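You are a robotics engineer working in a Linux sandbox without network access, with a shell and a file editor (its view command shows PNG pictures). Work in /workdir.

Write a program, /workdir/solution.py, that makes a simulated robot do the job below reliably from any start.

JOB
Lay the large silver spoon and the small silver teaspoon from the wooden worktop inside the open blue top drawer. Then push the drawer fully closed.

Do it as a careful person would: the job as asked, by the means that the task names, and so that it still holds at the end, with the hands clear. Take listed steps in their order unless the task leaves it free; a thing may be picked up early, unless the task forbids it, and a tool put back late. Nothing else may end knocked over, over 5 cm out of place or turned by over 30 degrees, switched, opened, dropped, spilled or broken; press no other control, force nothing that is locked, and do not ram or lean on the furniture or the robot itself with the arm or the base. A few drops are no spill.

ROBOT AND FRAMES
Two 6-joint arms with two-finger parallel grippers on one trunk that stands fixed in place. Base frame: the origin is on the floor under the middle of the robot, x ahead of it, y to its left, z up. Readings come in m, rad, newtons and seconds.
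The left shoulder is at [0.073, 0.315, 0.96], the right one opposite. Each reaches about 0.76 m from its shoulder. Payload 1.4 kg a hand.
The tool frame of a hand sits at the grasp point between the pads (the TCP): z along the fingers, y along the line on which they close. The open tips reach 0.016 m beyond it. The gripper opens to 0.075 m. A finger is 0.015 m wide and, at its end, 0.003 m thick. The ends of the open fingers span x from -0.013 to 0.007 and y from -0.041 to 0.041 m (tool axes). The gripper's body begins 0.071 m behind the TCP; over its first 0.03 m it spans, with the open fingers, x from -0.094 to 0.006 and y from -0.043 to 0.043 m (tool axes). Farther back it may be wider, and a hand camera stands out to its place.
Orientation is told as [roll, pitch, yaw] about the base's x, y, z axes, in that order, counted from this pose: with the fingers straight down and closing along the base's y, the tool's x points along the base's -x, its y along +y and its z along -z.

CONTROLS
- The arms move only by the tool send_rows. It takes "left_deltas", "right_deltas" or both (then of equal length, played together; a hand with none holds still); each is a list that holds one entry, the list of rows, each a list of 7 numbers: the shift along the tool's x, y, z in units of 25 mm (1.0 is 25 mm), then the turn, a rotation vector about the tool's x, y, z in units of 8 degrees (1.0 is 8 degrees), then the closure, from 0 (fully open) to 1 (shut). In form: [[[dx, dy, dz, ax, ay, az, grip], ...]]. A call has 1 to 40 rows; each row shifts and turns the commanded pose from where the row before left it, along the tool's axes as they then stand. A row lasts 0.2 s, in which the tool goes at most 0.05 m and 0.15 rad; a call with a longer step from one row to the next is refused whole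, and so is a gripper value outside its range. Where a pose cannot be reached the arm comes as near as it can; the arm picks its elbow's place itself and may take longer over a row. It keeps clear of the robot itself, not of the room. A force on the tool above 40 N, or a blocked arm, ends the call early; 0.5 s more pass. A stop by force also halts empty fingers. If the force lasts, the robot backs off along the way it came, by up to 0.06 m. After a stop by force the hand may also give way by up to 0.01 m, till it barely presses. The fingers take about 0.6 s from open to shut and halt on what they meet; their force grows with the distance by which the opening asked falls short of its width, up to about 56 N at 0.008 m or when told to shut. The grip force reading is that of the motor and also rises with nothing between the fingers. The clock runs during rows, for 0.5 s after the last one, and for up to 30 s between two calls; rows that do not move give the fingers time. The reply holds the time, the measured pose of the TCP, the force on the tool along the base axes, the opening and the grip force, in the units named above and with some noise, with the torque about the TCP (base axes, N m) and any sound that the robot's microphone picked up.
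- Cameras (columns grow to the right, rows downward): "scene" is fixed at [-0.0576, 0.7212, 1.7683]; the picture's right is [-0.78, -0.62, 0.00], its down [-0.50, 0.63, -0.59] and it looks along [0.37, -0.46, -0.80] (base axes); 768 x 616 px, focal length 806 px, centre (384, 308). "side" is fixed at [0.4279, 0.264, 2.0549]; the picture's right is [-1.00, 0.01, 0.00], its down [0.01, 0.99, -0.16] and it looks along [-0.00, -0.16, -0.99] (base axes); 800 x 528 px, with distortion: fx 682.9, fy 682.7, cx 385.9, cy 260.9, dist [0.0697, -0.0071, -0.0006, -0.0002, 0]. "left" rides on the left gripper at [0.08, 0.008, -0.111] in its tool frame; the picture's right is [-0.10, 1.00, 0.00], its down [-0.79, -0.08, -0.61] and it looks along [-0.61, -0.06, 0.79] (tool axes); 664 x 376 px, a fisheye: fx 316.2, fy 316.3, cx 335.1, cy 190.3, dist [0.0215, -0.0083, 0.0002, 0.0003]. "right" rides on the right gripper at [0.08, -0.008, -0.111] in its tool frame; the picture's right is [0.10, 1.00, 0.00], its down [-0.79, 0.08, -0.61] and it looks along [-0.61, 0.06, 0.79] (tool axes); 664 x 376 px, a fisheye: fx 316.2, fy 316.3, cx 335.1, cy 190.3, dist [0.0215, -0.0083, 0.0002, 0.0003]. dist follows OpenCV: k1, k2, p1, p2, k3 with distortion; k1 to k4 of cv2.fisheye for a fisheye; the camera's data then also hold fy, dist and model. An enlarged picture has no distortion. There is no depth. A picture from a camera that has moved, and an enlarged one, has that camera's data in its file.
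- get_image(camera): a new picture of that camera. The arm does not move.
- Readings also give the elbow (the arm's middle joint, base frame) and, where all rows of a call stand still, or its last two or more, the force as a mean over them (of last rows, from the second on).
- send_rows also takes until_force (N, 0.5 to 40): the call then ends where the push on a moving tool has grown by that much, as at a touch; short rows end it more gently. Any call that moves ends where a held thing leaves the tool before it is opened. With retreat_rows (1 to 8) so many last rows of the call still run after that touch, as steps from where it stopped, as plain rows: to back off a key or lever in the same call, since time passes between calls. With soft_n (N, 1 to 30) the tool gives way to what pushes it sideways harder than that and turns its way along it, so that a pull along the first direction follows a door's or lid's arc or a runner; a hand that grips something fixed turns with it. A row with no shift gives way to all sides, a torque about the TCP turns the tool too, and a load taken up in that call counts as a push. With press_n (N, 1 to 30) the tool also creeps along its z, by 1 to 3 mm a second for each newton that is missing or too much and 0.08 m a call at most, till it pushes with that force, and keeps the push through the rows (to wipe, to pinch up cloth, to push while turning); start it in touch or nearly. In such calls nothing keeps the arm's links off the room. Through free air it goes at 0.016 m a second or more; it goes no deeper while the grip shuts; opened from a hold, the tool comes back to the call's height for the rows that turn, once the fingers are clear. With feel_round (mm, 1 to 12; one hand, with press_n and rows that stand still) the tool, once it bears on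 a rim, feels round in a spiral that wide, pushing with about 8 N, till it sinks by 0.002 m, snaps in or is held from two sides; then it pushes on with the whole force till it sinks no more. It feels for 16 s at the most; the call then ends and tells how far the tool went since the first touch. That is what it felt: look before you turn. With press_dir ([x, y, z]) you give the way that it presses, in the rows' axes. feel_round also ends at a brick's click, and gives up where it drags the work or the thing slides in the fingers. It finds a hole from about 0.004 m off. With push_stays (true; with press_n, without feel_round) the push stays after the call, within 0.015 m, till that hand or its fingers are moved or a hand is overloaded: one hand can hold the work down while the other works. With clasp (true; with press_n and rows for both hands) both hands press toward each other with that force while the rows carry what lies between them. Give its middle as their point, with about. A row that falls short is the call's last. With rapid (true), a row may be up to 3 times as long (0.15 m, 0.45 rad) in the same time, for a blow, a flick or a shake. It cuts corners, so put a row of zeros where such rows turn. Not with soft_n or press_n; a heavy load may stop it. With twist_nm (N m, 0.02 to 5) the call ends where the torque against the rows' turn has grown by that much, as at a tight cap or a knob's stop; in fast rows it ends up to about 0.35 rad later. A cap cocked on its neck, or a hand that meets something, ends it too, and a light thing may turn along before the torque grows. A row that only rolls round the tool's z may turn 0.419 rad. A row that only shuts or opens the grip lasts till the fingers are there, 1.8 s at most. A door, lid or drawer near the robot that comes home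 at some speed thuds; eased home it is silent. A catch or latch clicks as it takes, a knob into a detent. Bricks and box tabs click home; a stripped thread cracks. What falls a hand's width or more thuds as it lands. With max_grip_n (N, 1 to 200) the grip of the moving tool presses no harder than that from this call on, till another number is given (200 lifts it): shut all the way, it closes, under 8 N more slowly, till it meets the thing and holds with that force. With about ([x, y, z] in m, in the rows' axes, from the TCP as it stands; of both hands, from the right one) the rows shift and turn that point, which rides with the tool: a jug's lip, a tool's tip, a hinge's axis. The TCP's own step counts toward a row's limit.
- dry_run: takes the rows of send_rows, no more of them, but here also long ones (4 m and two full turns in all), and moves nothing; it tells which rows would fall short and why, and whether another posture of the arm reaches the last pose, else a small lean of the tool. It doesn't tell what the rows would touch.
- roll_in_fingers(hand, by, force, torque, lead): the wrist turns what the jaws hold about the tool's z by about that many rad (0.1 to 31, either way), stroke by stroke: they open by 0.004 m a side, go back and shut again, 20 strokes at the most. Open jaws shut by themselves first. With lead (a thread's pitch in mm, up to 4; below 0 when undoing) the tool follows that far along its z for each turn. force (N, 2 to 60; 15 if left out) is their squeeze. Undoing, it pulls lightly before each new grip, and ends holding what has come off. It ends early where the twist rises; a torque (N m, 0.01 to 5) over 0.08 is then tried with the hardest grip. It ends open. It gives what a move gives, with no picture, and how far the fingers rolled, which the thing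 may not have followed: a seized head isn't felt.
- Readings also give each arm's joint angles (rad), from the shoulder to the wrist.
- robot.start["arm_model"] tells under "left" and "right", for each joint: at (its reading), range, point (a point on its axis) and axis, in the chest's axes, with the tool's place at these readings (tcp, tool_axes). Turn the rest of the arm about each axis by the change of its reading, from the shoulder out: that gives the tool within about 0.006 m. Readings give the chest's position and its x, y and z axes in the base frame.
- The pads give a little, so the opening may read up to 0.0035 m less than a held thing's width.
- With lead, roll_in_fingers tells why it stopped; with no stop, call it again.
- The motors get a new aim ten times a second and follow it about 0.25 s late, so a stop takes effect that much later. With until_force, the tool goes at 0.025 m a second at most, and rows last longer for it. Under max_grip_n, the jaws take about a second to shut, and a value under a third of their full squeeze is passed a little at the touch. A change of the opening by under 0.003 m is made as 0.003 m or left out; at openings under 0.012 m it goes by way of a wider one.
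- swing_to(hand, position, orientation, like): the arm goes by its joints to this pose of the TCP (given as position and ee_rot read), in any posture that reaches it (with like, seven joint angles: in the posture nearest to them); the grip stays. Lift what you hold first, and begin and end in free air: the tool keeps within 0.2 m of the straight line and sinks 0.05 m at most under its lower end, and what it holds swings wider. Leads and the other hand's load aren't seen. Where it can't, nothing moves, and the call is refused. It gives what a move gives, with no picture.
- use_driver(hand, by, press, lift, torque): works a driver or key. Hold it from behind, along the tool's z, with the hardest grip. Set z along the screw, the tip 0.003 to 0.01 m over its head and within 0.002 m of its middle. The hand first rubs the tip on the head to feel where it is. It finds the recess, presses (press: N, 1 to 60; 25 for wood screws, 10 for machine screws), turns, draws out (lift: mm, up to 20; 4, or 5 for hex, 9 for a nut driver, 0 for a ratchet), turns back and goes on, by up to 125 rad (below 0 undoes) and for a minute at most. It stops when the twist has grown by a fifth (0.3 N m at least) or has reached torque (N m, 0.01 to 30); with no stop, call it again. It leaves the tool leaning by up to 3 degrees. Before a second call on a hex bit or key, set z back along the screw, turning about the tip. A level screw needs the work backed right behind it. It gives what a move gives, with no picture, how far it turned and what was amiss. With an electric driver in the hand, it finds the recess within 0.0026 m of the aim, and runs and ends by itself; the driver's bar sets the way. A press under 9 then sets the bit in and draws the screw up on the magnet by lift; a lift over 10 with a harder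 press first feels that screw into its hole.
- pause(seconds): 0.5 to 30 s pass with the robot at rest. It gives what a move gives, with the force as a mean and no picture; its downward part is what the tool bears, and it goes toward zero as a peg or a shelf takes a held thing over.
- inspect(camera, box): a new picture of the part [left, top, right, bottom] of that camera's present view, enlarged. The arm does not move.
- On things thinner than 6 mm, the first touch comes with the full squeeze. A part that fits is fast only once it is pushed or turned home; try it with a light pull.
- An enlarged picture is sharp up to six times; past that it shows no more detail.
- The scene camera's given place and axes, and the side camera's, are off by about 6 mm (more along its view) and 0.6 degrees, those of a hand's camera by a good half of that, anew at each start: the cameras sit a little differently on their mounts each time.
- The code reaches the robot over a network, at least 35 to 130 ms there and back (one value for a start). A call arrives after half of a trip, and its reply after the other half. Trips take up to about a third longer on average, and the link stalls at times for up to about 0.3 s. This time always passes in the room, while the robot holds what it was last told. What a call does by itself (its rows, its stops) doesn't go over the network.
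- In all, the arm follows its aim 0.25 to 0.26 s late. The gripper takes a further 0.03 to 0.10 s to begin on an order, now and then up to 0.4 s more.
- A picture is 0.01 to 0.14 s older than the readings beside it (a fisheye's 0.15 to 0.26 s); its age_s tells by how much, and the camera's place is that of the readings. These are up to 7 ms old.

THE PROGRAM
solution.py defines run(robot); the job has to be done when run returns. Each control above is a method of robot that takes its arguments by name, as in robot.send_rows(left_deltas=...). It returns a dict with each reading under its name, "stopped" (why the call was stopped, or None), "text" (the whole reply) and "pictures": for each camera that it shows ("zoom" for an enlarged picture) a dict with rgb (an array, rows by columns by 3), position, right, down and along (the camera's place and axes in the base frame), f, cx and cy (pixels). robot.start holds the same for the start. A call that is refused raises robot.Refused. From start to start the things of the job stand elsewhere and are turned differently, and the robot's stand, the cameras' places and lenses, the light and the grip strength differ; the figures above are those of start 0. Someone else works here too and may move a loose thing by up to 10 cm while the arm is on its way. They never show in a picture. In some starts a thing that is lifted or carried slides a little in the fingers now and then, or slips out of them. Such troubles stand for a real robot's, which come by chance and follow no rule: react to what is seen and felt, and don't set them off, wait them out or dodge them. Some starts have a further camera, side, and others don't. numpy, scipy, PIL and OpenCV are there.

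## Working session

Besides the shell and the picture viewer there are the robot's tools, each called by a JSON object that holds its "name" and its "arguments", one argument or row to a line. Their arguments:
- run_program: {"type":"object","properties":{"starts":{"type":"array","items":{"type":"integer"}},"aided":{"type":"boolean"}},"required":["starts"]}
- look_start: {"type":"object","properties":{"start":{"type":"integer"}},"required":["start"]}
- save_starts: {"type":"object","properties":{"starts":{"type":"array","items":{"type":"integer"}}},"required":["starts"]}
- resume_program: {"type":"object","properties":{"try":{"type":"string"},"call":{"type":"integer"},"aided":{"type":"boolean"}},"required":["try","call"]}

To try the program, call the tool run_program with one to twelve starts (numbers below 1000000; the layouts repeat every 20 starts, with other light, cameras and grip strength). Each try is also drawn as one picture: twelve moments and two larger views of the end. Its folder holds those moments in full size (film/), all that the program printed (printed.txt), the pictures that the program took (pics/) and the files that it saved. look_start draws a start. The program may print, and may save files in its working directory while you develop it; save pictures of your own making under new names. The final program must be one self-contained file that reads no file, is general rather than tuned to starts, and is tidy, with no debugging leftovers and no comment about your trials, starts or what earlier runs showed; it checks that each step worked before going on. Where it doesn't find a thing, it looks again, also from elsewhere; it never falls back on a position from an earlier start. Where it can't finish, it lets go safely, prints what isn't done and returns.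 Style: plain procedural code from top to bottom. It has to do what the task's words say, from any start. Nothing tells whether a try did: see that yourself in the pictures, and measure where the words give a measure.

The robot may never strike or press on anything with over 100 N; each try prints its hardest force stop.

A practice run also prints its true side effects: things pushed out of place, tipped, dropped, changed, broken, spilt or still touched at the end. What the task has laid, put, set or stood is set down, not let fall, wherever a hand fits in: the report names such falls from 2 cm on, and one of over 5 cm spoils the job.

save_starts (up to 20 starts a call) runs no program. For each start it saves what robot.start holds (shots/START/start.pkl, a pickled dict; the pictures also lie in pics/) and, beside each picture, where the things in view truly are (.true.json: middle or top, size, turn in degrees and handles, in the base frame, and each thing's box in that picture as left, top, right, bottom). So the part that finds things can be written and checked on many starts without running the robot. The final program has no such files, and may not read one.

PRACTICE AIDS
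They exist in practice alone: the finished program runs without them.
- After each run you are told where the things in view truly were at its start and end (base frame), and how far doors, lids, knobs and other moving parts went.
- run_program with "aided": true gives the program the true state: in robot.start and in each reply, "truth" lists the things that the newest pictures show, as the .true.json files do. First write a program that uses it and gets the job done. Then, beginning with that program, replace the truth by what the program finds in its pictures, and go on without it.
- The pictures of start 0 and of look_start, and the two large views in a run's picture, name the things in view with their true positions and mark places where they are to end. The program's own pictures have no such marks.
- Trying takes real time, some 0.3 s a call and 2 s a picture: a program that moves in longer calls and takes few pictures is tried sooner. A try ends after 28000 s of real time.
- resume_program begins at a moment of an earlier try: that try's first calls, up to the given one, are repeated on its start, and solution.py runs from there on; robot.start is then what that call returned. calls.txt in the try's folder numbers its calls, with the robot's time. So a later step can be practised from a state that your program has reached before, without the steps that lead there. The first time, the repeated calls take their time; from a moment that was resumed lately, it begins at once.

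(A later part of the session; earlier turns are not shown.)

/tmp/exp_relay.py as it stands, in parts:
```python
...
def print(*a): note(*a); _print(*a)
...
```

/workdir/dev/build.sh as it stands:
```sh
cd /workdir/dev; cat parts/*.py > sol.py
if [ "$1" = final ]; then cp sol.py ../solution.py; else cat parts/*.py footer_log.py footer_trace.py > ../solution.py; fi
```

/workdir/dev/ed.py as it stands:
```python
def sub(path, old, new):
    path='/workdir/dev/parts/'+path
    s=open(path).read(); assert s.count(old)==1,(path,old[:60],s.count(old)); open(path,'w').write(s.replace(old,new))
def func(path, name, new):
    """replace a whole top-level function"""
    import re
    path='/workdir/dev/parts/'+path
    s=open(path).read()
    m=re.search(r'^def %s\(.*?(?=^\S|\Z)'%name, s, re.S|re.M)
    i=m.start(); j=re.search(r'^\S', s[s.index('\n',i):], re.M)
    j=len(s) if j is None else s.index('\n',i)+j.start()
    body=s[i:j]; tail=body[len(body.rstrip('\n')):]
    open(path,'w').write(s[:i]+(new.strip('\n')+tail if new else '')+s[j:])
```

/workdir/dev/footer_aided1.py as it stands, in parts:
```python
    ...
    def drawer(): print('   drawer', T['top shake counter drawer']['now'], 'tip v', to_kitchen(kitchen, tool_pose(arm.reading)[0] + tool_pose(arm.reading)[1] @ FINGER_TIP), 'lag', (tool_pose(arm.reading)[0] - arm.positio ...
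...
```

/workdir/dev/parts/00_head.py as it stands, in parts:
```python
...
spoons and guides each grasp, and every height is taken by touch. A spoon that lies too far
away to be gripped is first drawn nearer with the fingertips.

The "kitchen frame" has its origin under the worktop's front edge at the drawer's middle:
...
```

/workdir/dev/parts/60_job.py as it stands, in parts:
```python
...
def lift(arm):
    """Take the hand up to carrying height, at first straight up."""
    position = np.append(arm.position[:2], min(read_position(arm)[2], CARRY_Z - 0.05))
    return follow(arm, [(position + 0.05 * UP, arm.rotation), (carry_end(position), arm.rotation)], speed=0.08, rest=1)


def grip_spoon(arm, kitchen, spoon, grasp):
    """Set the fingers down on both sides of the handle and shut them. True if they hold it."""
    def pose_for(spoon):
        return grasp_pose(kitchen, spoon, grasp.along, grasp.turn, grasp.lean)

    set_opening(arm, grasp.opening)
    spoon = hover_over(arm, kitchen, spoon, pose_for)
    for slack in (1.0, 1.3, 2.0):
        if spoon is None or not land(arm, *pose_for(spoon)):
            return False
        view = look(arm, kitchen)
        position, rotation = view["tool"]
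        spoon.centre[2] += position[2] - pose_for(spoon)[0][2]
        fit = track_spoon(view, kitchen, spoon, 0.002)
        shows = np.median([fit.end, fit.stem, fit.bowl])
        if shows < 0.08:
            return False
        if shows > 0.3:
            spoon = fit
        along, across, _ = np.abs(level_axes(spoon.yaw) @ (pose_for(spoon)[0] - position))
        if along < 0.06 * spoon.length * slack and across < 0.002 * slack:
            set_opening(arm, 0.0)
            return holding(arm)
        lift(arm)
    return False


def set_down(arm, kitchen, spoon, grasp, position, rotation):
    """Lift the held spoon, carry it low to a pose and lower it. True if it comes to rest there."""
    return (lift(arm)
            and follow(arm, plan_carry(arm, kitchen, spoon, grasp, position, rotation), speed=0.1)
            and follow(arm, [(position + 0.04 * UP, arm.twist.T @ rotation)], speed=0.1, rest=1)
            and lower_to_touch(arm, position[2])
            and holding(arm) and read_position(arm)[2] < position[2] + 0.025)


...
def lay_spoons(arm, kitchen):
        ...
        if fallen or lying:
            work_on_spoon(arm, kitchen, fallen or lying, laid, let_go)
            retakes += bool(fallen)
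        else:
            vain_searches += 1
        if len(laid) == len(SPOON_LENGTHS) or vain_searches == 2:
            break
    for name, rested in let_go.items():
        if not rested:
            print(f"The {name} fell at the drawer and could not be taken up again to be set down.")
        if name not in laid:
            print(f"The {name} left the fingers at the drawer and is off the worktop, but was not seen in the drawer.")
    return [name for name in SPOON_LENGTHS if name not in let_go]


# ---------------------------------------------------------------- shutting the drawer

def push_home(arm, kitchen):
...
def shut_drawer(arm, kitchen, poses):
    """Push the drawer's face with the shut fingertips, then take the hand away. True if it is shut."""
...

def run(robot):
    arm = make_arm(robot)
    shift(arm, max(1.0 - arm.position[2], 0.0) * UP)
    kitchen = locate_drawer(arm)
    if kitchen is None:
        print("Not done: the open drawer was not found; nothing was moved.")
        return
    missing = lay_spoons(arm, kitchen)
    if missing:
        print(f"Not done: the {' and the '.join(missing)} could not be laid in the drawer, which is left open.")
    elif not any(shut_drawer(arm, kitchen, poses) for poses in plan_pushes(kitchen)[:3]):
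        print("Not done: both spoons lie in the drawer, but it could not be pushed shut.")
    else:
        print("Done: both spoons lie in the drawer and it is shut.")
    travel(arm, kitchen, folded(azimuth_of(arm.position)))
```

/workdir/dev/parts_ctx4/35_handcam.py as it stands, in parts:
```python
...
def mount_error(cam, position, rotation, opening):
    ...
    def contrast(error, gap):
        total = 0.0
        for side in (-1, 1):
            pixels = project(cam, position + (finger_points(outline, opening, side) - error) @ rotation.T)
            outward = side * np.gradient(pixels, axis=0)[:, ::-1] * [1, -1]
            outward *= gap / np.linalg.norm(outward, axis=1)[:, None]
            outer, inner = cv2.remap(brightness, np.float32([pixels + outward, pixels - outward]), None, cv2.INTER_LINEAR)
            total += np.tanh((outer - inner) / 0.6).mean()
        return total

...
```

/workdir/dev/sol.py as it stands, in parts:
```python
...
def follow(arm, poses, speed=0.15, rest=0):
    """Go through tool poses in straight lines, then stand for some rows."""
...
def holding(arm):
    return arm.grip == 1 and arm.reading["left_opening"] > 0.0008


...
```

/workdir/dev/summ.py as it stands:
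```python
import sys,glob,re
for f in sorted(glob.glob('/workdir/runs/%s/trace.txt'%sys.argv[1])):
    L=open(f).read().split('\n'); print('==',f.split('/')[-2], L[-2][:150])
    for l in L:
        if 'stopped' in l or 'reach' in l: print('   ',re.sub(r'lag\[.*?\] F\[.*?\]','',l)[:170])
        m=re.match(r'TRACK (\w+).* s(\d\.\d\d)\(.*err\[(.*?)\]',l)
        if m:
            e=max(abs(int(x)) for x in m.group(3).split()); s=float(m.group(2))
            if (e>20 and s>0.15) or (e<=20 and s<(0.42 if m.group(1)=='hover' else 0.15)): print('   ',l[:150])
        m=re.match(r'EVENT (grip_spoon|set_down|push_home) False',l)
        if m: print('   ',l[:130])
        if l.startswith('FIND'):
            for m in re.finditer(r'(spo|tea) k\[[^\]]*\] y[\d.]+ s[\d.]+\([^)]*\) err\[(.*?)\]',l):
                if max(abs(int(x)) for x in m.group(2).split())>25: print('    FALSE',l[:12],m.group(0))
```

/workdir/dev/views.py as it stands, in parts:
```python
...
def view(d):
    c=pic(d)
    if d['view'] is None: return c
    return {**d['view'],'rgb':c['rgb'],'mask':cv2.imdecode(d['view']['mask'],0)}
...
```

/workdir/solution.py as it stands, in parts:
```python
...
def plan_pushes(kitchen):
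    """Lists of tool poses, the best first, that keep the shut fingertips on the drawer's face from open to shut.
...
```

```bash
cd /workdir/dev && python3 - <<'E'
from ed import *
sub('60_job.py', """    return (lift(arm)
            and follow(arm, plan_carry""", """    lifted = lift(arm) or (holding(arm) and lift(arm))
    return (lifted
            and follow(arm, plan_carry""")
E
sh build.sh; grep -h -A12 "EVENT grip_spoon True o0.00[12]" ../runs/01[6-9]*/trace.txt ../runs/02*/trace.txt | grep "EVENT" | cut -c1-140
```

```text
EVENT grip_spoon True o0.0013 spo k[-183  102  919] y194 t0 tea k[-123   14  922] y6 t88
EVENT set_down True o0.0013 spo k[-183  102  919] y194 t0 tea k[-33 -96 770] y349 t88
EVENT grip_spoon True o0.0020 spo k[-214  103  924] y309 t92 tea k[-31 -93 767] y357 t13
EVENT set_down False o0.0000 spo k[-212  112  919] y321 t14 tea k[-31 -93 767] y357 t13
EVENT grip_spoon True o0.0018 spo k[-254  119  924] y315 t92 tea k[-31 -93 767] y357 t13
EVENT set_down False o0.0000 spo k[  -7 -113  772] y214 t13 tea k[-29 -89 767] y352 t9
EVENT grip_spoon True o0.0016 spo k[-20  85 919] y189 t0 tea k[-218   29  920] y174 t85
EVENT set_down True o0.0013 spo k[-20  85 919] y189 t0 tea k[-111 -136  770] y140 t88
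EVENT grip_spoon True o0.0022 spo k[-57  24 926] y187 t88 tea k[-54 -83 767] y181 t0
EVENT set_down True o0.0022 spo k[ -48 -155  774] y170 t88 tea k[-54 -83 767] y181 t0
EVENT grip_spoon True o0.0016 spo k[-165   77  919] y165 t0 tea k[-175   29  923] y170 t85
EVENT set_down True o0.0016 spo k[-165   77  919] y165 t0 tea k[-48 -86 772] y168 t87
EVENT grip_spoon True o0.0018 spo k[-166   93  926] y172 t88 tea k[-35 -94 767] y360 t0
EVENT set_down True o0.0018 spo k[ -50 -152  780] y169 t88 tea k[-35 -94 767] y360 t0
EVENT grip_spoon True o0.0020 spo k[-268   88  926] y328 t91 tea k[-12 -89 767] y1 t0
EVENT set_down True o0.0020 spo k[ -57 -155  774] y193 t90 tea k[-12 -89 767] y1 t0
EVENT grip_spoon True o0.0014 spo k[  12 -126  768] y357 t0 tea k[-137   -7  922] y178 t83
EVENT set_down False o0.0014 spo k[  12 -126  768] y357 t0 tea k[-136   -6  968] y178 t83
EVENT set_down True o0.0014 spo k[  12 -126  768] y357 t0 tea k[-132   -4  920] y178 t84
EVENT grip_spoon True o0.0013 spo k[  12 -126  768] y357 t0 tea k[-265   81  921] y161 t88
EVENT set_down True o0.0013 spo k[  12 -126  768] y357 t0 tea k[ -99 -161  771] y150 t87
EVENT grip_spoon True o0.0017 spo k[ 36 -90 768] y358 t0 tea k[-279   63  920] y174 t88
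EVENT set_down True o0.0019 spo k[ 36 -90 768] y358 t0 tea k[-110 -157  770] y139 t87
```

{"name": "run_program", "arguments": {
  "starts": [272,273,274,275,276,277,278,279,280,281,282,283],
  "aided": true
}}

```text
start 272: the program ran to its end; ended at 197 s after 97 calls; force stops 0; side effects: none; picture: runs/022_start272/film.png
truly, at the start (base frame, m): spoon middle [0.729, 0.078, 0.919], turned 144.0 degrees; top shake counter drawer inside top [0.675, -0.009, 0.76], turned -45.0 degrees; teaspoon middle [0.588, 0.1, 0.917], turned 135.0 degrees; top shake counter drawer middle [0.628, -0.056, 0.778], slid to 0.32 (shut 0.0, open 0.475); gym towel middle [0.578, -0.5, 1.132], its own corners [[0.674, -0.398, 1.019], [0.48, -0.582, 1.032], [0.49, -0.6, 1.026], [0.68, -0.415, 1.037]], 12% lying open; shaker cup middle [0.658, 0.445, 0.985], turned 135.0 degrees
truly, at the end (base frame, m): spoon middle [0.767, 0.166, 0.769], turned 135.0 degrees; teaspoon middle [0.812, 0.21, 0.767], turned 136.0 degrees; top shake counter drawer middle [0.854, 0.171, 0.778], slid to -0.0 (shut 0.0, open 0.475); gym towel middle [0.578, -0.5, 1.132], its own corners [[0.674, -0.398, 1.019], [0.48, -0.582, 1.032], [0.49, -0.6, 1.026], [0.68, -0.415, 1.037]], 12% lying open
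truly, parts that move: top shake counter drawer slides from 0 (shut) to 475 (open) mm: 320 at the start, 0 to 320 on the way, -0 at the end; shake mixer power switch slides from 0 (shut) to 16 (open) mm: 0 at the start, 0 to 0 on the way, 0 at the end; second shake counter drawer slides from 0 (shut) to 475 (open) mm: 0 at the start, 0 to 0 on the way, 0 at the end; third shake counter drawer slides from 0 (shut) to 475 (open) mm: 0 at the start, 0 to 0 on the way, 0 at the end
Done: both spoons lie in the drawer and it is shut.
grip+ set_+ rake grip+ set_+ push+ calls 97 t 197.1

start 273: the program ran to its end; ended at 238 s after 124 calls; force stops 0; side effects: none; picture: runs/022_start273/film.png
truly, at the start (base frame, m): spoon middle [0.636, 0.313, 0.919], turned -50.0 degrees; top shake counter drawer inside top [0.64, 0.168, 0.76], turned -45.0 degrees; teaspoon middle [0.667, 0.368, 0.917], turned 138.0 degrees; top shake counter drawer middle [0.593, 0.121, 0.778], slid to 0.32 (shut 0.0, open 0.475); gym towel middle [0.543, -0.324, 1.132], its own corners [[0.639, -0.222, 1.019], [0.444, -0.405, 1.032], [0.455, -0.423, 1.026], [0.645, -0.238, 1.037]], 12% lying open; whey tablet middle [0.74, 0.384, 0.922], turned -175.0 degrees; whey tablet middle [0.73, 0.423, 0.922], turned 135.0 degrees; whey tablet dish middle [0.746, 0.407, 0.917], turned 135.0 degrees; whey tablet middle [0.768, 0.413, 0.922], turned -125.0 degrees; shaker cup middle [0.622, 0.622, 0.985], turned 135.0 degrees; shaker cup middle [0.707, 0.566, 0.985], turned 135.0 degrees; shaker lid middle [0.622, 0.622, 1.077], turned 135.0 degrees; shaker lid middle [0.707, 0.566, 1.077], turned 135.0 degrees
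truly, at the end (base frame, m): spoon middle [0.828, 0.329, 0.768], turned -46.0 degrees; teaspoon middle [0.73, 0.338, 0.767], turned 138.0 degrees; top shake counter drawer middle [0.819, 0.347, 0.778], slid to 0.0 (shut 0.0, open 0.475); gym towel middle [0.543, -0.324, 1.132], its own corners [[0.639, -0.222, 1.019], [0.444, -0.405, 1.032], [0.455, -0.423, 1.026], [0.645, -0.238, 1.037]], 12% lying open
truly, parts that move: top shake counter drawer slides from 0 (shut) to 475 (open) mm: 320 at the start, 0 to 320 on the way, 0 at the end; shake mixer power switch slides from 0 (shut) to 16 (open) mm: 0 at the start, 0 to 0 on the way, 0 at the end; second shake counter drawer slides from 0 (shut) to 475 (open) mm: 0 at the start, 0 to 0 on the way, 0 at the end; third shake counter drawer slides from 0 (shut) to 475 (open) mm: 0 at the start, 0 to 0 on the way, 0 at the end; shake mixer cup holder turns from 0 (shut) to 360 (open) degrees: -0 at the start, -0 to -0 on the way, -0 at the end
Done: both spoons lie in the drawer and it is shut.
grip+ set_+ rake grip+ set_+ push+ calls 124 t 238.4

start 274: the program ran to its end; ended at 181 s after 87 calls; force stops 0; side effects: none; picture: runs/022_start274/film.png
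truly, at the start (base frame, m): spoon middle [0.307, 0.582, 0.919], turned -180.0 degrees; top shake counter drawer inside top [0.483, 0.471, 0.76], turned 0.0 degrees; teaspoon middle [0.432, 0.511, 0.917], turned -6.0 degrees; top shake counter drawer middle [0.483, 0.405, 0.778], slid to 0.32 (shut 0.0, open 0.475); shaker cup middle [0.15, 0.78, 0.985], turned -180.0 degrees; shaker lid middle [0.15, 0.78, 1.077], turned -180.0 degrees; shaker cup middle [0.25, 0.8, 0.985], turned -180.0 degrees; shaker lid middle [0.25, 0.8, 1.077], turned -180.0 degrees; whey tablet middle [0.367, 0.715, 0.922], turned 180.0 degrees; whey tablet dish middle [0.39, 0.715, 0.917], turned 180.0 degrees; whey tablet middle [0.402, 0.695, 0.922], turned -130.0 degrees; whey tablet middle [0.401, 0.735, 0.922], turned -80.0 degrees; pot of basil middle [0.17, 0.96, 1.035], turned -180.0 degrees; shake mixer power switch middle [0.482, 0.81, 0.978], slid to 0.0 (shut 0.0, open 0.016)
truly, at the end (base frame, m): spoon middle [0.436, 0.715, 0.769], turned 178.0 degrees; teaspoon middle [0.459, 0.659, 0.767], turned 17.0 degrees; top shake counter drawer middle [0.483, 0.725, 0.778], slid to -0.0 (shut 0.0, open 0.475)
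truly, parts that move: top shake counter drawer slides from 0 (shut) to 475 (open) mm: 320 at the start, 0 to 320.3 on the way, -0 at the end; shake mixer power switch slides from 0 (shut) to 16 (open) mm: 0 at the start, 0 to 0 on the way, 0 at the end; shake mixer cup holder turns from 0 (shut) to 360 (open) degrees: -0 at the start, -0 to -0 on the way, -0 at the end; third shake counter drawer slides from 0 (shut) to 475 (open) mm: 0 at the start, 0 to 0 on the way, 0 at the end
Done: both spoons lie in the drawer and it is shut.
grip- grip+ set_+ grip+ set_+ push+ calls 87 t 180.6

start 275: the program ran to its end; ended at 170 s after 88 calls; force stops 0; side effects: none; picture: runs/022_start275/film.png
truly, at the start (base frame, m): spoon middle [0.65, 0.194, 0.919], turned -45.0 degrees; top shake counter drawer inside top [0.71, 0.027, 0.76], turned -45.0 degrees; teaspoon middle [0.623, 0.136, 0.917], turned 135.0 degrees; top shake counter drawer middle [0.663, -0.02, 0.778], slid to 0.32 (shut 0.0, open 0.475); gym towel middle [0.614, -0.465, 1.132], its own corners [[0.709, -0.363, 1.019], [0.515, -0.546, 1.032], [0.526, -0.564, 1.026], [0.716, -0.38, 1.037]], 12% lying open; shaker cup middle [0.693, 0.481, 0.985], turned 135.0 degrees
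truly, at the end (base frame, m): spoon middle [0.871, 0.179, 0.768], turned -48.0 degrees; teaspoon middle [0.784, 0.208, 0.767], turned 133.0 degrees; top shake counter drawer middle [0.89, 0.206, 0.778], slid to -0.0 (shut 0.0, open 0.475); gym towel middle [0.614, -0.465, 1.132], its own corners [[0.709, -0.363, 1.019], [0.515, -0.546, 1.032], [0.526, -0.564, 1.026], [0.716, -0.38, 1.037]], 12% lying open
truly, parts that move: top shake counter drawer slides from 0 (shut) to 475 (open) mm: 320 at the start, 0 to 320 on the way, -0 at the end; shake mixer power switch slides from 0 (shut) to 16 (open) mm: 0 at the start, 0 to 0 on the way, 0 at the end; shake mixer cup holder turns from 0 (shut) to 360 (open) degrees: -0 at the start, -0 to -0 on the way, -0 at the end; second shake counter drawer slides from 0 (shut) to 475 (open) mm: 0 at the start, 0 to 0 on the way, 0 at the end; third shake counter drawer slides from 0 (shut) to 475 (open) mm: 0 at the start, 0 to 0 on the way, 0 at the end
Done: both spoons lie in the drawer and it is shut.
grip+ set_+ grip+ set_+ push+ calls 88 t 170.2

start 276: the program ran to its end; ended at 213 s after 98 calls; force stops 0; side effects: none; picture: runs/022_start276/film.png
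truly, at the start (base frame, m): spoon middle [0.632, 0.187, 0.919], turned 121.0 degrees; top shake counter drawer inside top [0.64, 0.027, 0.76], turned -45.0 degrees; teaspoon middle [0.476, 0.262, 0.917], turned 60.0 degrees; top shake counter drawer middle [0.593, -0.02, 0.778], slid to 0.32 (shut 0.0, open 0.475); gym towel middle [0.543, -0.465, 1.132], its own corners [[0.639, -0.363, 1.019], [0.444, -0.546, 1.032], [0.455, -0.564, 1.026], [0.645, -0.38, 1.037]], 12% lying open; shaker cup middle [0.622, 0.481, 0.985], turned 135.0 degrees; whey tablet middle [0.73, 0.281, 0.922], turned 135.0 degrees; shaker lid middle [0.622, 0.481, 1.077], turned 135.0 degrees; whey tablet middle [0.74, 0.243, 0.922], turned -175.0 degrees; whey tablet dish middle [0.746, 0.265, 0.917], turned 135.0 degrees
truly, at the end (base frame, m): spoon middle [0.711, 0.22, 0.769], turned 100.0 degrees; teaspoon middle [0.768, 0.206, 0.767], turned -46.0 degrees; top shake counter drawer middle [0.819, 0.206, 0.778], slid to -0.0 (shut 0.0, open 0.475); gym towel middle [0.543, -0.465, 1.132], its own corners [[0.639, -0.363, 1.019], [0.444, -0.546, 1.032], [0.455, -0.564, 1.026], [0.645, -0.38, 1.037]], 12% lying open
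truly, parts that move: top shake counter drawer slides from 0 (shut) to 475 (open) mm: 320 at the start, 0 to 320 on the way, -0 at the end; shake mixer power switch slides from 0 (shut) to 16 (open) mm: 0 at the start, 0 to 0 on the way, 0 at the end; second shake counter drawer slides from 0 (shut) to 475 (open) mm: 0 at the start, 0 to 0 on the way, 0 at the end; third shake counter drawer slides from 0 (shut) to 475 (open) mm: 0 at the start, 0 to 0 on the way, 0 at the end
Done: both spoons lie in the drawer and it is shut.
grip+ set_+ rake grip+ set_+ push+ calls 98 t 213.4

start 277: the program ran to its end; ended at 396 s after 196 calls; force stops 0; side effects: none; picture: runs/022_start277/film.png
truly, at the start (base frame, m): spoon middle [0.764, 0.124, 0.919], turned -36.0 degrees; top shake counter drawer inside top [0.71, 0.027, 0.76], turned -45.0 degrees; teaspoon middle [0.636, 0.189, 0.917], turned -126.0 degrees; top shake counter drawer middle [0.663, -0.02, 0.778], slid to 0.32 (shut 0.0, open 0.475); gym towel middle [0.614, -0.465, 1.132], its own corners [[0.709, -0.363, 1.019], [0.515, -0.546, 1.032], [0.526, -0.564, 1.026], [0.716, -0.38, 1.037]], 12% lying open; shaker cup middle [0.693, 0.481, 0.985], turned 135.0 degrees
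truly, at the end (base frame, m): spoon middle [0.883, 0.18, 0.768], turned -15.0 degrees; teaspoon middle [0.821, 0.256, 0.767], turned 158.0 degrees; top shake counter drawer middle [0.89, 0.206, 0.778], slid to -0.0 (shut 0.0, open 0.475); gym towel middle [0.614, -0.465, 1.132], its own corners [[0.709, -0.363, 1.019], [0.515, -0.546, 1.032], [0.526, -0.564, 1.026], [0.716, -0.38, 1.037]], 12% lying open
truly, parts that move: top shake counter drawer slides from 0 (shut) to 475 (open) mm: 320 at the start, -0 to 320 on the way, -0 at the end; shake mixer power switch slides from 0 (shut) to 16 (open) mm: 0 at the start, 0 to 0 on the way, 0 at the end; second shake counter drawer slides from 0 (shut) to 475 (open) mm: 0 at the start, 0 to 0 on the way, 0 at the end; shake mixer cup holder turns from 0 (shut) to 360 (open) degrees: -0 at the start, -0 to -0 on the way, -0 at the end
Done: both spoons lie in the drawer and it is shut.
rake grip+ set_- grip+ set_- grip- grip+ set_+ rake grip+ set_- grip+ set_+ push+ calls 196 t 395.6

start 278: the program ran to its end; ended at 178 s after 86 calls; force stops 0; side effects: none; picture: runs/022_start278/film.png
truly, at the start (base frame, m): spoon middle [0.571, 0.373, 0.919], turned -27.0 degrees; top shake counter drawer inside top [0.64, 0.168, 0.76], turned -45.0 degrees; teaspoon middle [0.553, 0.277, 0.917], turned 135.0 degrees; top shake counter drawer middle [0.593, 0.121, 0.778], slid to 0.32 (shut 0.0, open 0.475); gym towel middle [0.543, -0.324, 1.132], its own corners [[0.639, -0.222, 1.019], [0.444, -0.405, 1.032], [0.455, -0.423, 1.026], [0.645, -0.238, 1.037]], 12% lying open; shaker cup middle [0.622, 0.622, 0.985], turned 135.0 degrees; shaker lid middle [0.622, 0.622, 1.077], turned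 135.0 degrees
truly, at the end (base frame, m): spoon middle [0.791, 0.299, 0.768], turned -46.0 degrees; teaspoon middle [0.779, 0.389, 0.767], turned 134.0 degrees; top shake counter drawer middle [0.819, 0.347, 0.778], slid to -0.0 (shut 0.0, open 0.475); gym towel middle [0.543, -0.324, 1.132], its own corners [[0.639, -0.222, 1.019], [0.444, -0.405, 1.032], [0.455, -0.423, 1.026], [0.645, -0.238, 1.037]], 12% lying open
truly, parts that move: top shake counter drawer slides from 0 (shut) to 475 (open) mm: 320 at the start, 0 to 320.1 on the way, -0 at the end; shake mixer power switch slides from 0 (shut) to 16 (open) mm: 0 at the start, 0 to 0 on the way, 0 at the end; second shake counter drawer slides from 0 (shut) to 475 (open) mm: 0 at the start, 0 to 0 on the way, 0 at the end; third shake counter drawer slides from 0 (shut) to 475 (open) mm: 0 at the start, 0 to 0 on the way, 0 at the end
Done: both spoons lie in the drawer and it is shut.
grip- grip+ set_+ grip+ set_+ push+ calls 86 t 177.5

start 279: the program ran to its end; ended at 186 s after 91 calls; force stops 0; side effects: none; picture: runs/022_start279/film.png
truly, at the start (base frame, m): spoon middle [0.622, 0.089, 0.919], turned 143.0 degrees; top shake counter drawer inside top [0.64, 0.027, 0.76], turned -45.0 degrees; teaspoon middle [0.607, 0.234, 0.917], turned 138.0 degrees; top shake counter drawer middle [0.593, -0.02, 0.778], slid to 0.32 (shut 0.0, open 0.475); gym towel middle [0.543, -0.465, 1.132], its own corners [[0.639, -0.363, 1.019], [0.444, -0.546, 1.032], [0.455, -0.564, 1.026], [0.645, -0.38, 1.037]], 12% lying open; shaker cup middle [0.622, 0.481, 0.985], turned 135.0 degrees; whey tablet middle [0.73, 0.281, 0.922], turned 135.0 degrees; shaker lid middle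 [0.622, 0.481, 1.077], turned 135.0 degrees; whey tablet middle [0.74, 0.243, 0.922], turned -175.0 degrees; whey tablet dish middle [0.746, 0.265, 0.917], turned 135.0 degrees; shaker cup middle [0.707, 0.424, 0.985], turned 135.0 degrees
truly, at the end (base frame, m): spoon middle [0.729, 0.217, 0.769], turned 118.0 degrees; teaspoon middle [0.773, 0.237, 0.767], turned 134.0 degrees; top shake counter drawer middle [0.819, 0.206, 0.778], slid to -0.0 (shut 0.0, open 0.475); gym towel middle [0.543, -0.465, 1.132], its own corners [[0.639, -0.363, 1.019], [0.444, -0.546, 1.032], [0.455, -0.564, 1.026], [0.645, -0.38, 1.037]], 12% lying open
truly, parts that move: top shake counter drawer slides from 0 (shut) to 475 (open) mm: 320 at the start, 0 to 320.1 on the way, -0 at the end; shake mixer power switch slides from 0 (shut) to 16 (open) mm: 0 at the start, 0 to 0 on the way, 0 at the end; second shake counter drawer slides from 0 (shut) to 475 (open) mm: 0 at the start, 0 to 0 on the way, 0 at the end; third shake counter drawer slides from 0 (shut) to 475 (open) mm: 0 at the start, 0 to 0 on the way, 0 at the end; shake mixer cup holder turns from 0 (shut) to 360 (open) degrees: -0 at the start, -0 to -0 on the way, -0 at the end
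Done: both spoons lie in the drawer and it is shut.
grip+ set_+ grip+ set_+ push+ calls 91 t 186.1

start 280: the program ran to its end; ended at 189 s after 92 calls; force stops 0; side effects: none; picture: runs/022_start280/film.png
truly, at the start (base frame, m): spoon middle [0.582, 0.353, 0.919], turned 121.0 degrees; top shake counter drawer inside top [0.64, 0.168, 0.76], turned -45.0 degrees; teaspoon middle [0.553, 0.277, 0.917], turned 135.0 degrees; top shake counter drawer middle [0.593, 0.121, 0.778], slid to 0.32 (shut 0.0, open 0.475); gym towel middle [0.543, -0.324, 1.132], its own corners [[0.639, -0.222, 1.019], [0.444, -0.405, 1.032], [0.455, -0.423, 1.026], [0.645, -0.238, 1.037]], 12% lying open; shaker cup middle [0.622, 0.622, 0.985], turned 135.0 degrees
truly, at the end (base frame, m): spoon middle [0.716, 0.339, 0.769], turned 138.0 degrees; teaspoon middle [0.769, 0.392, 0.767], turned 114.0 degrees; top shake counter drawer middle [0.819, 0.347, 0.778], slid to 0.0 (shut 0.0, open 0.475); gym towel middle [0.543, -0.324, 1.132], its own corners [[0.639, -0.222, 1.019], [0.444, -0.405, 1.032], [0.455, -0.423, 1.026], [0.645, -0.238, 1.037]], 12% lying open
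truly, parts that move: top shake counter drawer slides from 0 (shut) to 475 (open) mm: 320 at the start, 0 to 320 on the way, 0 at the end; shake mixer power switch slides from 0 (shut) to 16 (open) mm: 0 at the start, 0 to 0 on the way, 0 at the end; second shake counter drawer slides from 0 (shut) to 475 (open) mm: 0 at the start, 0 to 0 on the way, 0 at the end; third shake counter drawer slides from 0 (shut) to 475 (open) mm: 0 at the start, 0 to 0 on the way, 0 at the end
Done: both spoons lie in the drawer and it is shut.
grip- grip+ set_+ grip+ set_+ push+ calls 92 t 189.3

start 281: the program ran to its end; ended at 186 s after 88 calls; force stops 0; side effects: none; picture: runs/022_start281/film.png
truly, at the start (base frame, m): spoon middle [0.598, 0.363, 0.919], turned 130.0 degrees; top shake counter drawer inside top [0.64, 0.168, 0.76], turned -45.0 degrees; teaspoon middle [0.577, 0.266, 0.917], turned -34.0 degrees; top shake counter drawer middle [0.593, 0.121, 0.778], slid to 0.32 (shut 0.0, open 0.475); gym towel middle [0.543, -0.324, 1.132], its own corners [[0.639, -0.222, 1.019], [0.444, -0.405, 1.032], [0.455, -0.423, 1.026], [0.645, -0.238, 1.037]], 12% lying open; shaker cup middle [0.622, 0.622, 0.985], turned 135.0 degrees
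truly, at the end (base frame, m): spoon middle [0.733, 0.336, 0.769], turned 134.0 degrees; teaspoon middle [0.786, 0.367, 0.767], turned -45.0 degrees; top shake counter drawer middle [0.819, 0.347, 0.778], slid to 0.0 (shut 0.0, open 0.475); gym towel middle [0.543, -0.324, 1.132], its own corners [[0.639, -0.222, 1.019], [0.444, -0.405, 1.032], [0.455, -0.423, 1.026], [0.645, -0.238, 1.037]], 12% lying open
truly, parts that move: top shake counter drawer slides from 0 (shut) to 475 (open) mm: 320 at the start, 0 to 320.1 on the way, 0 at the end; shake mixer power switch slides from 0 (shut) to 16 (open) mm: 0 at the start, 0 to 0 on the way, 0 at the end; second shake counter drawer slides from 0 (shut) to 475 (open) mm: 0 at the start, 0 to 0 on the way, 0 at the end; third shake counter drawer slides from 0 (shut) to 475 (open) mm: 0 at the start, 0 to 0 on the way, 0 at the end
Done: both spoons lie in the drawer and it is shut.
grip- grip+ set_+ grip+ set_+ push+ calls 88 t 185.6

start 282: the program ran to its end; ended at 161 s after 77 calls; force stops 0; side effects: none; picture: runs/022_start282/film.png
truly, at the start (base frame, m): spoon middle [0.546, 0.273, 0.919], turned 163.0 degrees; top shake counter drawer inside top [0.64, 0.027, 0.76], turned -45.0 degrees; teaspoon middle [0.553, 0.136, 0.917], turned 135.0 degrees; top shake counter drawer middle [0.593, -0.02, 0.778], slid to 0.32 (shut 0.0, open 0.475); gym towel middle [0.543, -0.465, 1.132], its own corners [[0.639, -0.363, 1.019], [0.444, -0.546, 1.032], [0.455, -0.564, 1.026], [0.645, -0.38, 1.037]], 12% lying open; shaker cup middle [0.622, 0.481, 0.985], turned 135.0 degrees; shaker lid middle [0.622, 0.481, 1.077], turned 135.0 degrees
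truly, at the end (base frame, m): spoon middle [0.751, 0.262, 0.768], turned 135.0 degrees; teaspoon middle [0.741, 0.194, 0.767], turned 134.0 degrees; top shake counter drawer middle [0.819, 0.206, 0.778], slid to -0.0 (shut 0.0, open 0.475); gym towel middle [0.543, -0.465, 1.132], its own corners [[0.639, -0.363, 1.019], [0.444, -0.546, 1.032], [0.455, -0.564, 1.026], [0.645, -0.38, 1.037]], 12% lying open
truly, parts that move: top shake counter drawer slides from 0 (shut) to 475 (open) mm: 320 at the start, 0 to 320.1 on the way, -0 at the end; shake mixer power switch slides from 0 (shut) to 16 (open) mm: 0 at the start, 0 to 0 on the way, 0 at the end; second shake counter drawer slides from 0 (shut) to 475 (open) mm: 0 at the start, 0 to 0 on the way, 0 at the end; third shake counter drawer slides from 0 (shut) to 475 (open) mm: 0 at the start, 0 to 0 on the way, 0 at the end
Done: both spoons lie in the drawer and it is shut.
grip+ set_+ grip+ set_+ push+ calls 77 t 160.5

start 283: the program ran to its end; ended at 175 s after 89 calls; force stops 0; side effects: none; picture: runs/022_start283/film.png
truly, at the start (base frame, m): spoon middle [0.634, 0.229, 0.919], turned 146.0 degrees; top shake counter drawer inside top [0.64, 0.027, 0.76], turned -45.0 degrees; teaspoon middle [0.648, 0.104, 0.917], turned -47.0 degrees; top shake counter drawer middle [0.593, -0.02, 0.778], slid to 0.32 (shut 0.0, open 0.475); gym towel middle [0.543, -0.465, 1.132], its own corners [[0.639, -0.363, 1.019], [0.444, -0.546, 1.032], [0.455, -0.564, 1.026], [0.645, -0.38, 1.037]], 12% lying open; shaker cup middle [0.622, 0.481, 0.985], turned 135.0 degrees; whey tablet middle [0.73, 0.281, 0.922], turned 135.0 degrees; shaker lid middle [0.622, 0.481, 1.077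], turned 135.0 degrees; whey tablet middle [0.74, 0.243, 0.922], turned -175.0 degrees; whey tablet dish middle [0.746, 0.265, 0.917], turned 135.0 degrees
truly, at the end (base frame, m): spoon middle [0.745, 0.204, 0.769], turned 135.0 degrees; teaspoon middle [0.821, 0.195, 0.767], turned -48.0 degrees; top shake counter drawer middle [0.819, 0.206, 0.778], slid to -0.0 (shut 0.0, open 0.475); gym towel middle [0.543, -0.465, 1.132], its own corners [[0.639, -0.363, 1.019], [0.444, -0.546, 1.032], [0.455, -0.564, 1.026], [0.645, -0.38, 1.037]], 12% lying open
truly, parts that move: top shake counter drawer slides from 0 (shut) to 475 (open) mm: 320 at the start, 0 to 320.1 on the way, -0 at the end; shake mixer power switch slides from 0 (shut) to 16 (open) mm: 0 at the start, 0 to 0 on the way, 0 at the end; second shake counter drawer slides from 0 (shut) to 475 (open) mm: 0 at the start, 0 to 0 on the way, 0 at the end; third shake counter drawer slides from 0 (shut) to 475 (open) mm: 0 at the start, 0 to 0 on the way, 0 at the end; shake mixer cup holder turns from 0 (shut) to 360 (open) degrees: -0 at the start, -0 to -0 on the way, -0 at the end
Done: both spoons lie in the drawer and it is shut.
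grip+ set_+ grip+ set_+ push+ calls 89 t 174.7
```

```bash
cd /workdir && python3 dev/summ.py '022*' | grep -v "TRACK" | cut -c1-170; cat dev/parts/*.py > /tmp/s.py; awk 'length>120 {print FILENAME": "FNR": "length}' dev/parts/*.py; python3 -m pyflakes /tmp/s.py 2>&1 | head; python3 - <<'E'
import ast,re,collections
src=open('/tmp/s.py').read(); t=ast.parse(src)
names=collections.Counter(n.id for n in ast.walk(t) if isinstance(n,ast.Name) and isinstance(n.ctx,ast.Load))
for n in t.body:
    if isinstance(n,ast.FunctionDef):
        if names[n.name]==0: print('unused fn',n.name)
        loads={m.id for m in ast.walk(n) if isinstance(m,ast.Name) and isinstance(m.ctx,ast.Load)}
        for m in ast.walk(n):
            if isinstance(m,ast.arg) and m.arg not in loads: print('unused arg',n.name,m.arg)
            if isinstance(m,ast.Name) and isinstance(m.ctx,ast.Store) and m.id not in loads and m.id!='_': print('unused var',n.name,m.id)
        if not ast.get_docstring(n) and n.end_lineno-n.lineno>4: print('no doc',n.name)
    elif isinstance(n,ast.Assign):
        for m in ast.walk(n.targets[0]):
            if isinstance(m,ast.Name) and names[m.id]==0: print('unused const',m.id)
E
```

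```text
== 022_start272 grip+ set_+ rake grip+ set_+ push+ calls 97 t 197.1
== 022_start273 grip+ set_+ rake grip+ set_+ push+ calls 124 t 238.4
== 022_start274 grip- grip+ set_+ grip+ set_+ push+ calls 87 t 180.6
    EVENT grip_spoon False o0.0198 spo k[-180   97  919] y180 t0 tea k[-132   66  917] y353 t18
== 022_start275 grip+ set_+ grip+ set_+ push+ calls 88 t 170.2
== 022_start276 grip+ set_+ rake grip+ set_+ push+ calls 98 t 213.4
== 022_start277 rake grip+ set_- grip+ set_- grip- grip+ set_+ rake grip+ set_- grip+ set_+ push+ calls 196 t 395.6
      #38 lift<set_down<g<lay_spoon t80 p[0.6027, 0.3471, 0.9793]  o0.0000 g40 stopped in row 6 (left hand): the held thing left the tool; the commanded pose is now the m
    EVENT set_down False o0.0000 spo k[-68  84 919] y8 t0 tea k[-341  127  917] y292 t18
      #66 lift<set_down<g<lay_spoon t128 p[0.6021, 0.363, 0.9805]  o0.0000 g38 stopped in row 5 (left hand): the held thing left the tool; the commanded pose is now the m
    EVENT set_down False o0.0000 spo k[-68  84 919] y8 t0 tea k[-338  133  917] y290 t13
    EVENT grip_spoon False o0.0193 spo k[-68  84 919] y8 t0 tea k[-325   56  917] y291 t13
      #148 lift<set_down<g<lay_spoon t293 p[0.5906, 0.2481, 0.9767]  o0.0000 g36 stopped in row 6 (left hand): the held thing left the tool; the commanded pose is now the
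    EVENT set_down False o0.0000 spo k[-225   60  919] y10 t0 tea k[-123 -106  767] y201 t18
== 022_start278 grip- grip+ set_+ grip+ set_+ push+ calls 86 t 177.5
    EVENT grip_spoon False o0.0264 spo k[-124  118  919] y18 t0 tea k[-140    3  917] y180 t0
== 022_start279 grip+ set_+ grip+ set_+ push+ calls 91 t 186.1
== 022_start280 grip- grip+ set_+ grip+ set_+ push+ calls 92 t 189.3
    EVENT grip_spoon False o0.0195 spo k[-157   84  919] y166 t0 tea k[-203   29  917] y179 t13
== 022_start281 grip- grip+ set_+ grip+ set_+ push+ calls 88 t 185.6
    EVENT grip_spoon False o0.0200 spo k[-171   99  919] y176 t0 tea k[-187   50  917] y9 t0
== 022_start282 grip+ set_+ grip+ set_+ push+ calls 77 t 160.5
== 022_start283 grip+ set_+ grip+ set_+ push+ calls 89 t 174.7
dev/parts/35_handcam.py: 26: 122
python3.13: No module named pyflakes
unused var grip_spoon rotation
no doc run
```

```bash
cd /workdir/dev && python3 - <<'E'
from ed import *
sub('35_handcam.py', """            outer, inner = cv2.remap(brightness, np.float32([pixels + outward, pixels - outward]), None, cv2.INTER_LINEAR)
""", """            beside = np.float32([pixels + outward, pixels - outward])
            outer, inner = cv2.remap(brightness, beside, None, cv2.INTER_LINEAR)
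""")
sub('60_job.py', """        position, rotation = view["tool"]
        spoon.centre""", """        position = view["tool"][0]
        spoon.centre""")
sub('60_job.py', """        if not rested:
            print(f"The {name} fell at the drawer and could not be taken up again to be set down.")
        if name not in laid:
            print(f"The {name} left the fingers at the drawer and is off the worktop, but was not seen in the drawer.")
""", """        if name not in laid:
            print(f"Not sure: the {name} left the fingers at the drawer and was not seen again.")
        elif not rested:
            print(f"Not done: the {name} fell into the drawer and could not be taken up again to be set down.")
        else:
            print(f"The {name} lies in the drawer.")
""")
sub('60_job.py', """    Returns the names of those that are not there.\"\"\"""", """    Returns the names of those that did not get as far as the drawer.\"\"\"""")
sub('60_job.py', """    elif not any(shut_drawer(arm, kitchen, poses) for poses in plan_pushes(kitchen)[:3]):
        print("Not done: both spoons lie in the drawer, but it could not be pushed shut.")
    else:
        print("Done: both spoons lie in the drawer and it is shut.")
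""", """    elif any(shut_drawer(arm, kitchen, poses) for poses in plan_pushes(kitchen)[:3]):
        print("The drawer is shut.")
    else:
        print("Not done: the drawer could not be pushed shut.")
""")
sub('60_job.py', """def run(robot):
    arm""", """# ---------------------------------------------------------------- the job

def run(robot):
    \"\"\"Find the drawer, lay the spoons in it, shut it and draw the hand back.\"\"\"
    arm""")
sub('00_head.py', """away to be gripped is first drawn nearer with the fingertips.
""", """away to be gripped is first drawn nearer with the fingertips; one that was moved or has slipped
from the fingers is looked for and taken again.
""")
E
sh build.sh final; cd ..; awk 'length>120 {print FNR": "length}' solution.py; wc -l solution.py; grep -n -i "open(\|pickle\|truth\|imwrite\|start [0-9]\|debug\|todo" solution.py; python3 -c "import solution; print('ok')"; rm -rf __pycache__; md5sum solution.py
```

```text
1276 solution.py
ok
5276ae6675e9ebd812c158b58e9357bc  solution.py
```

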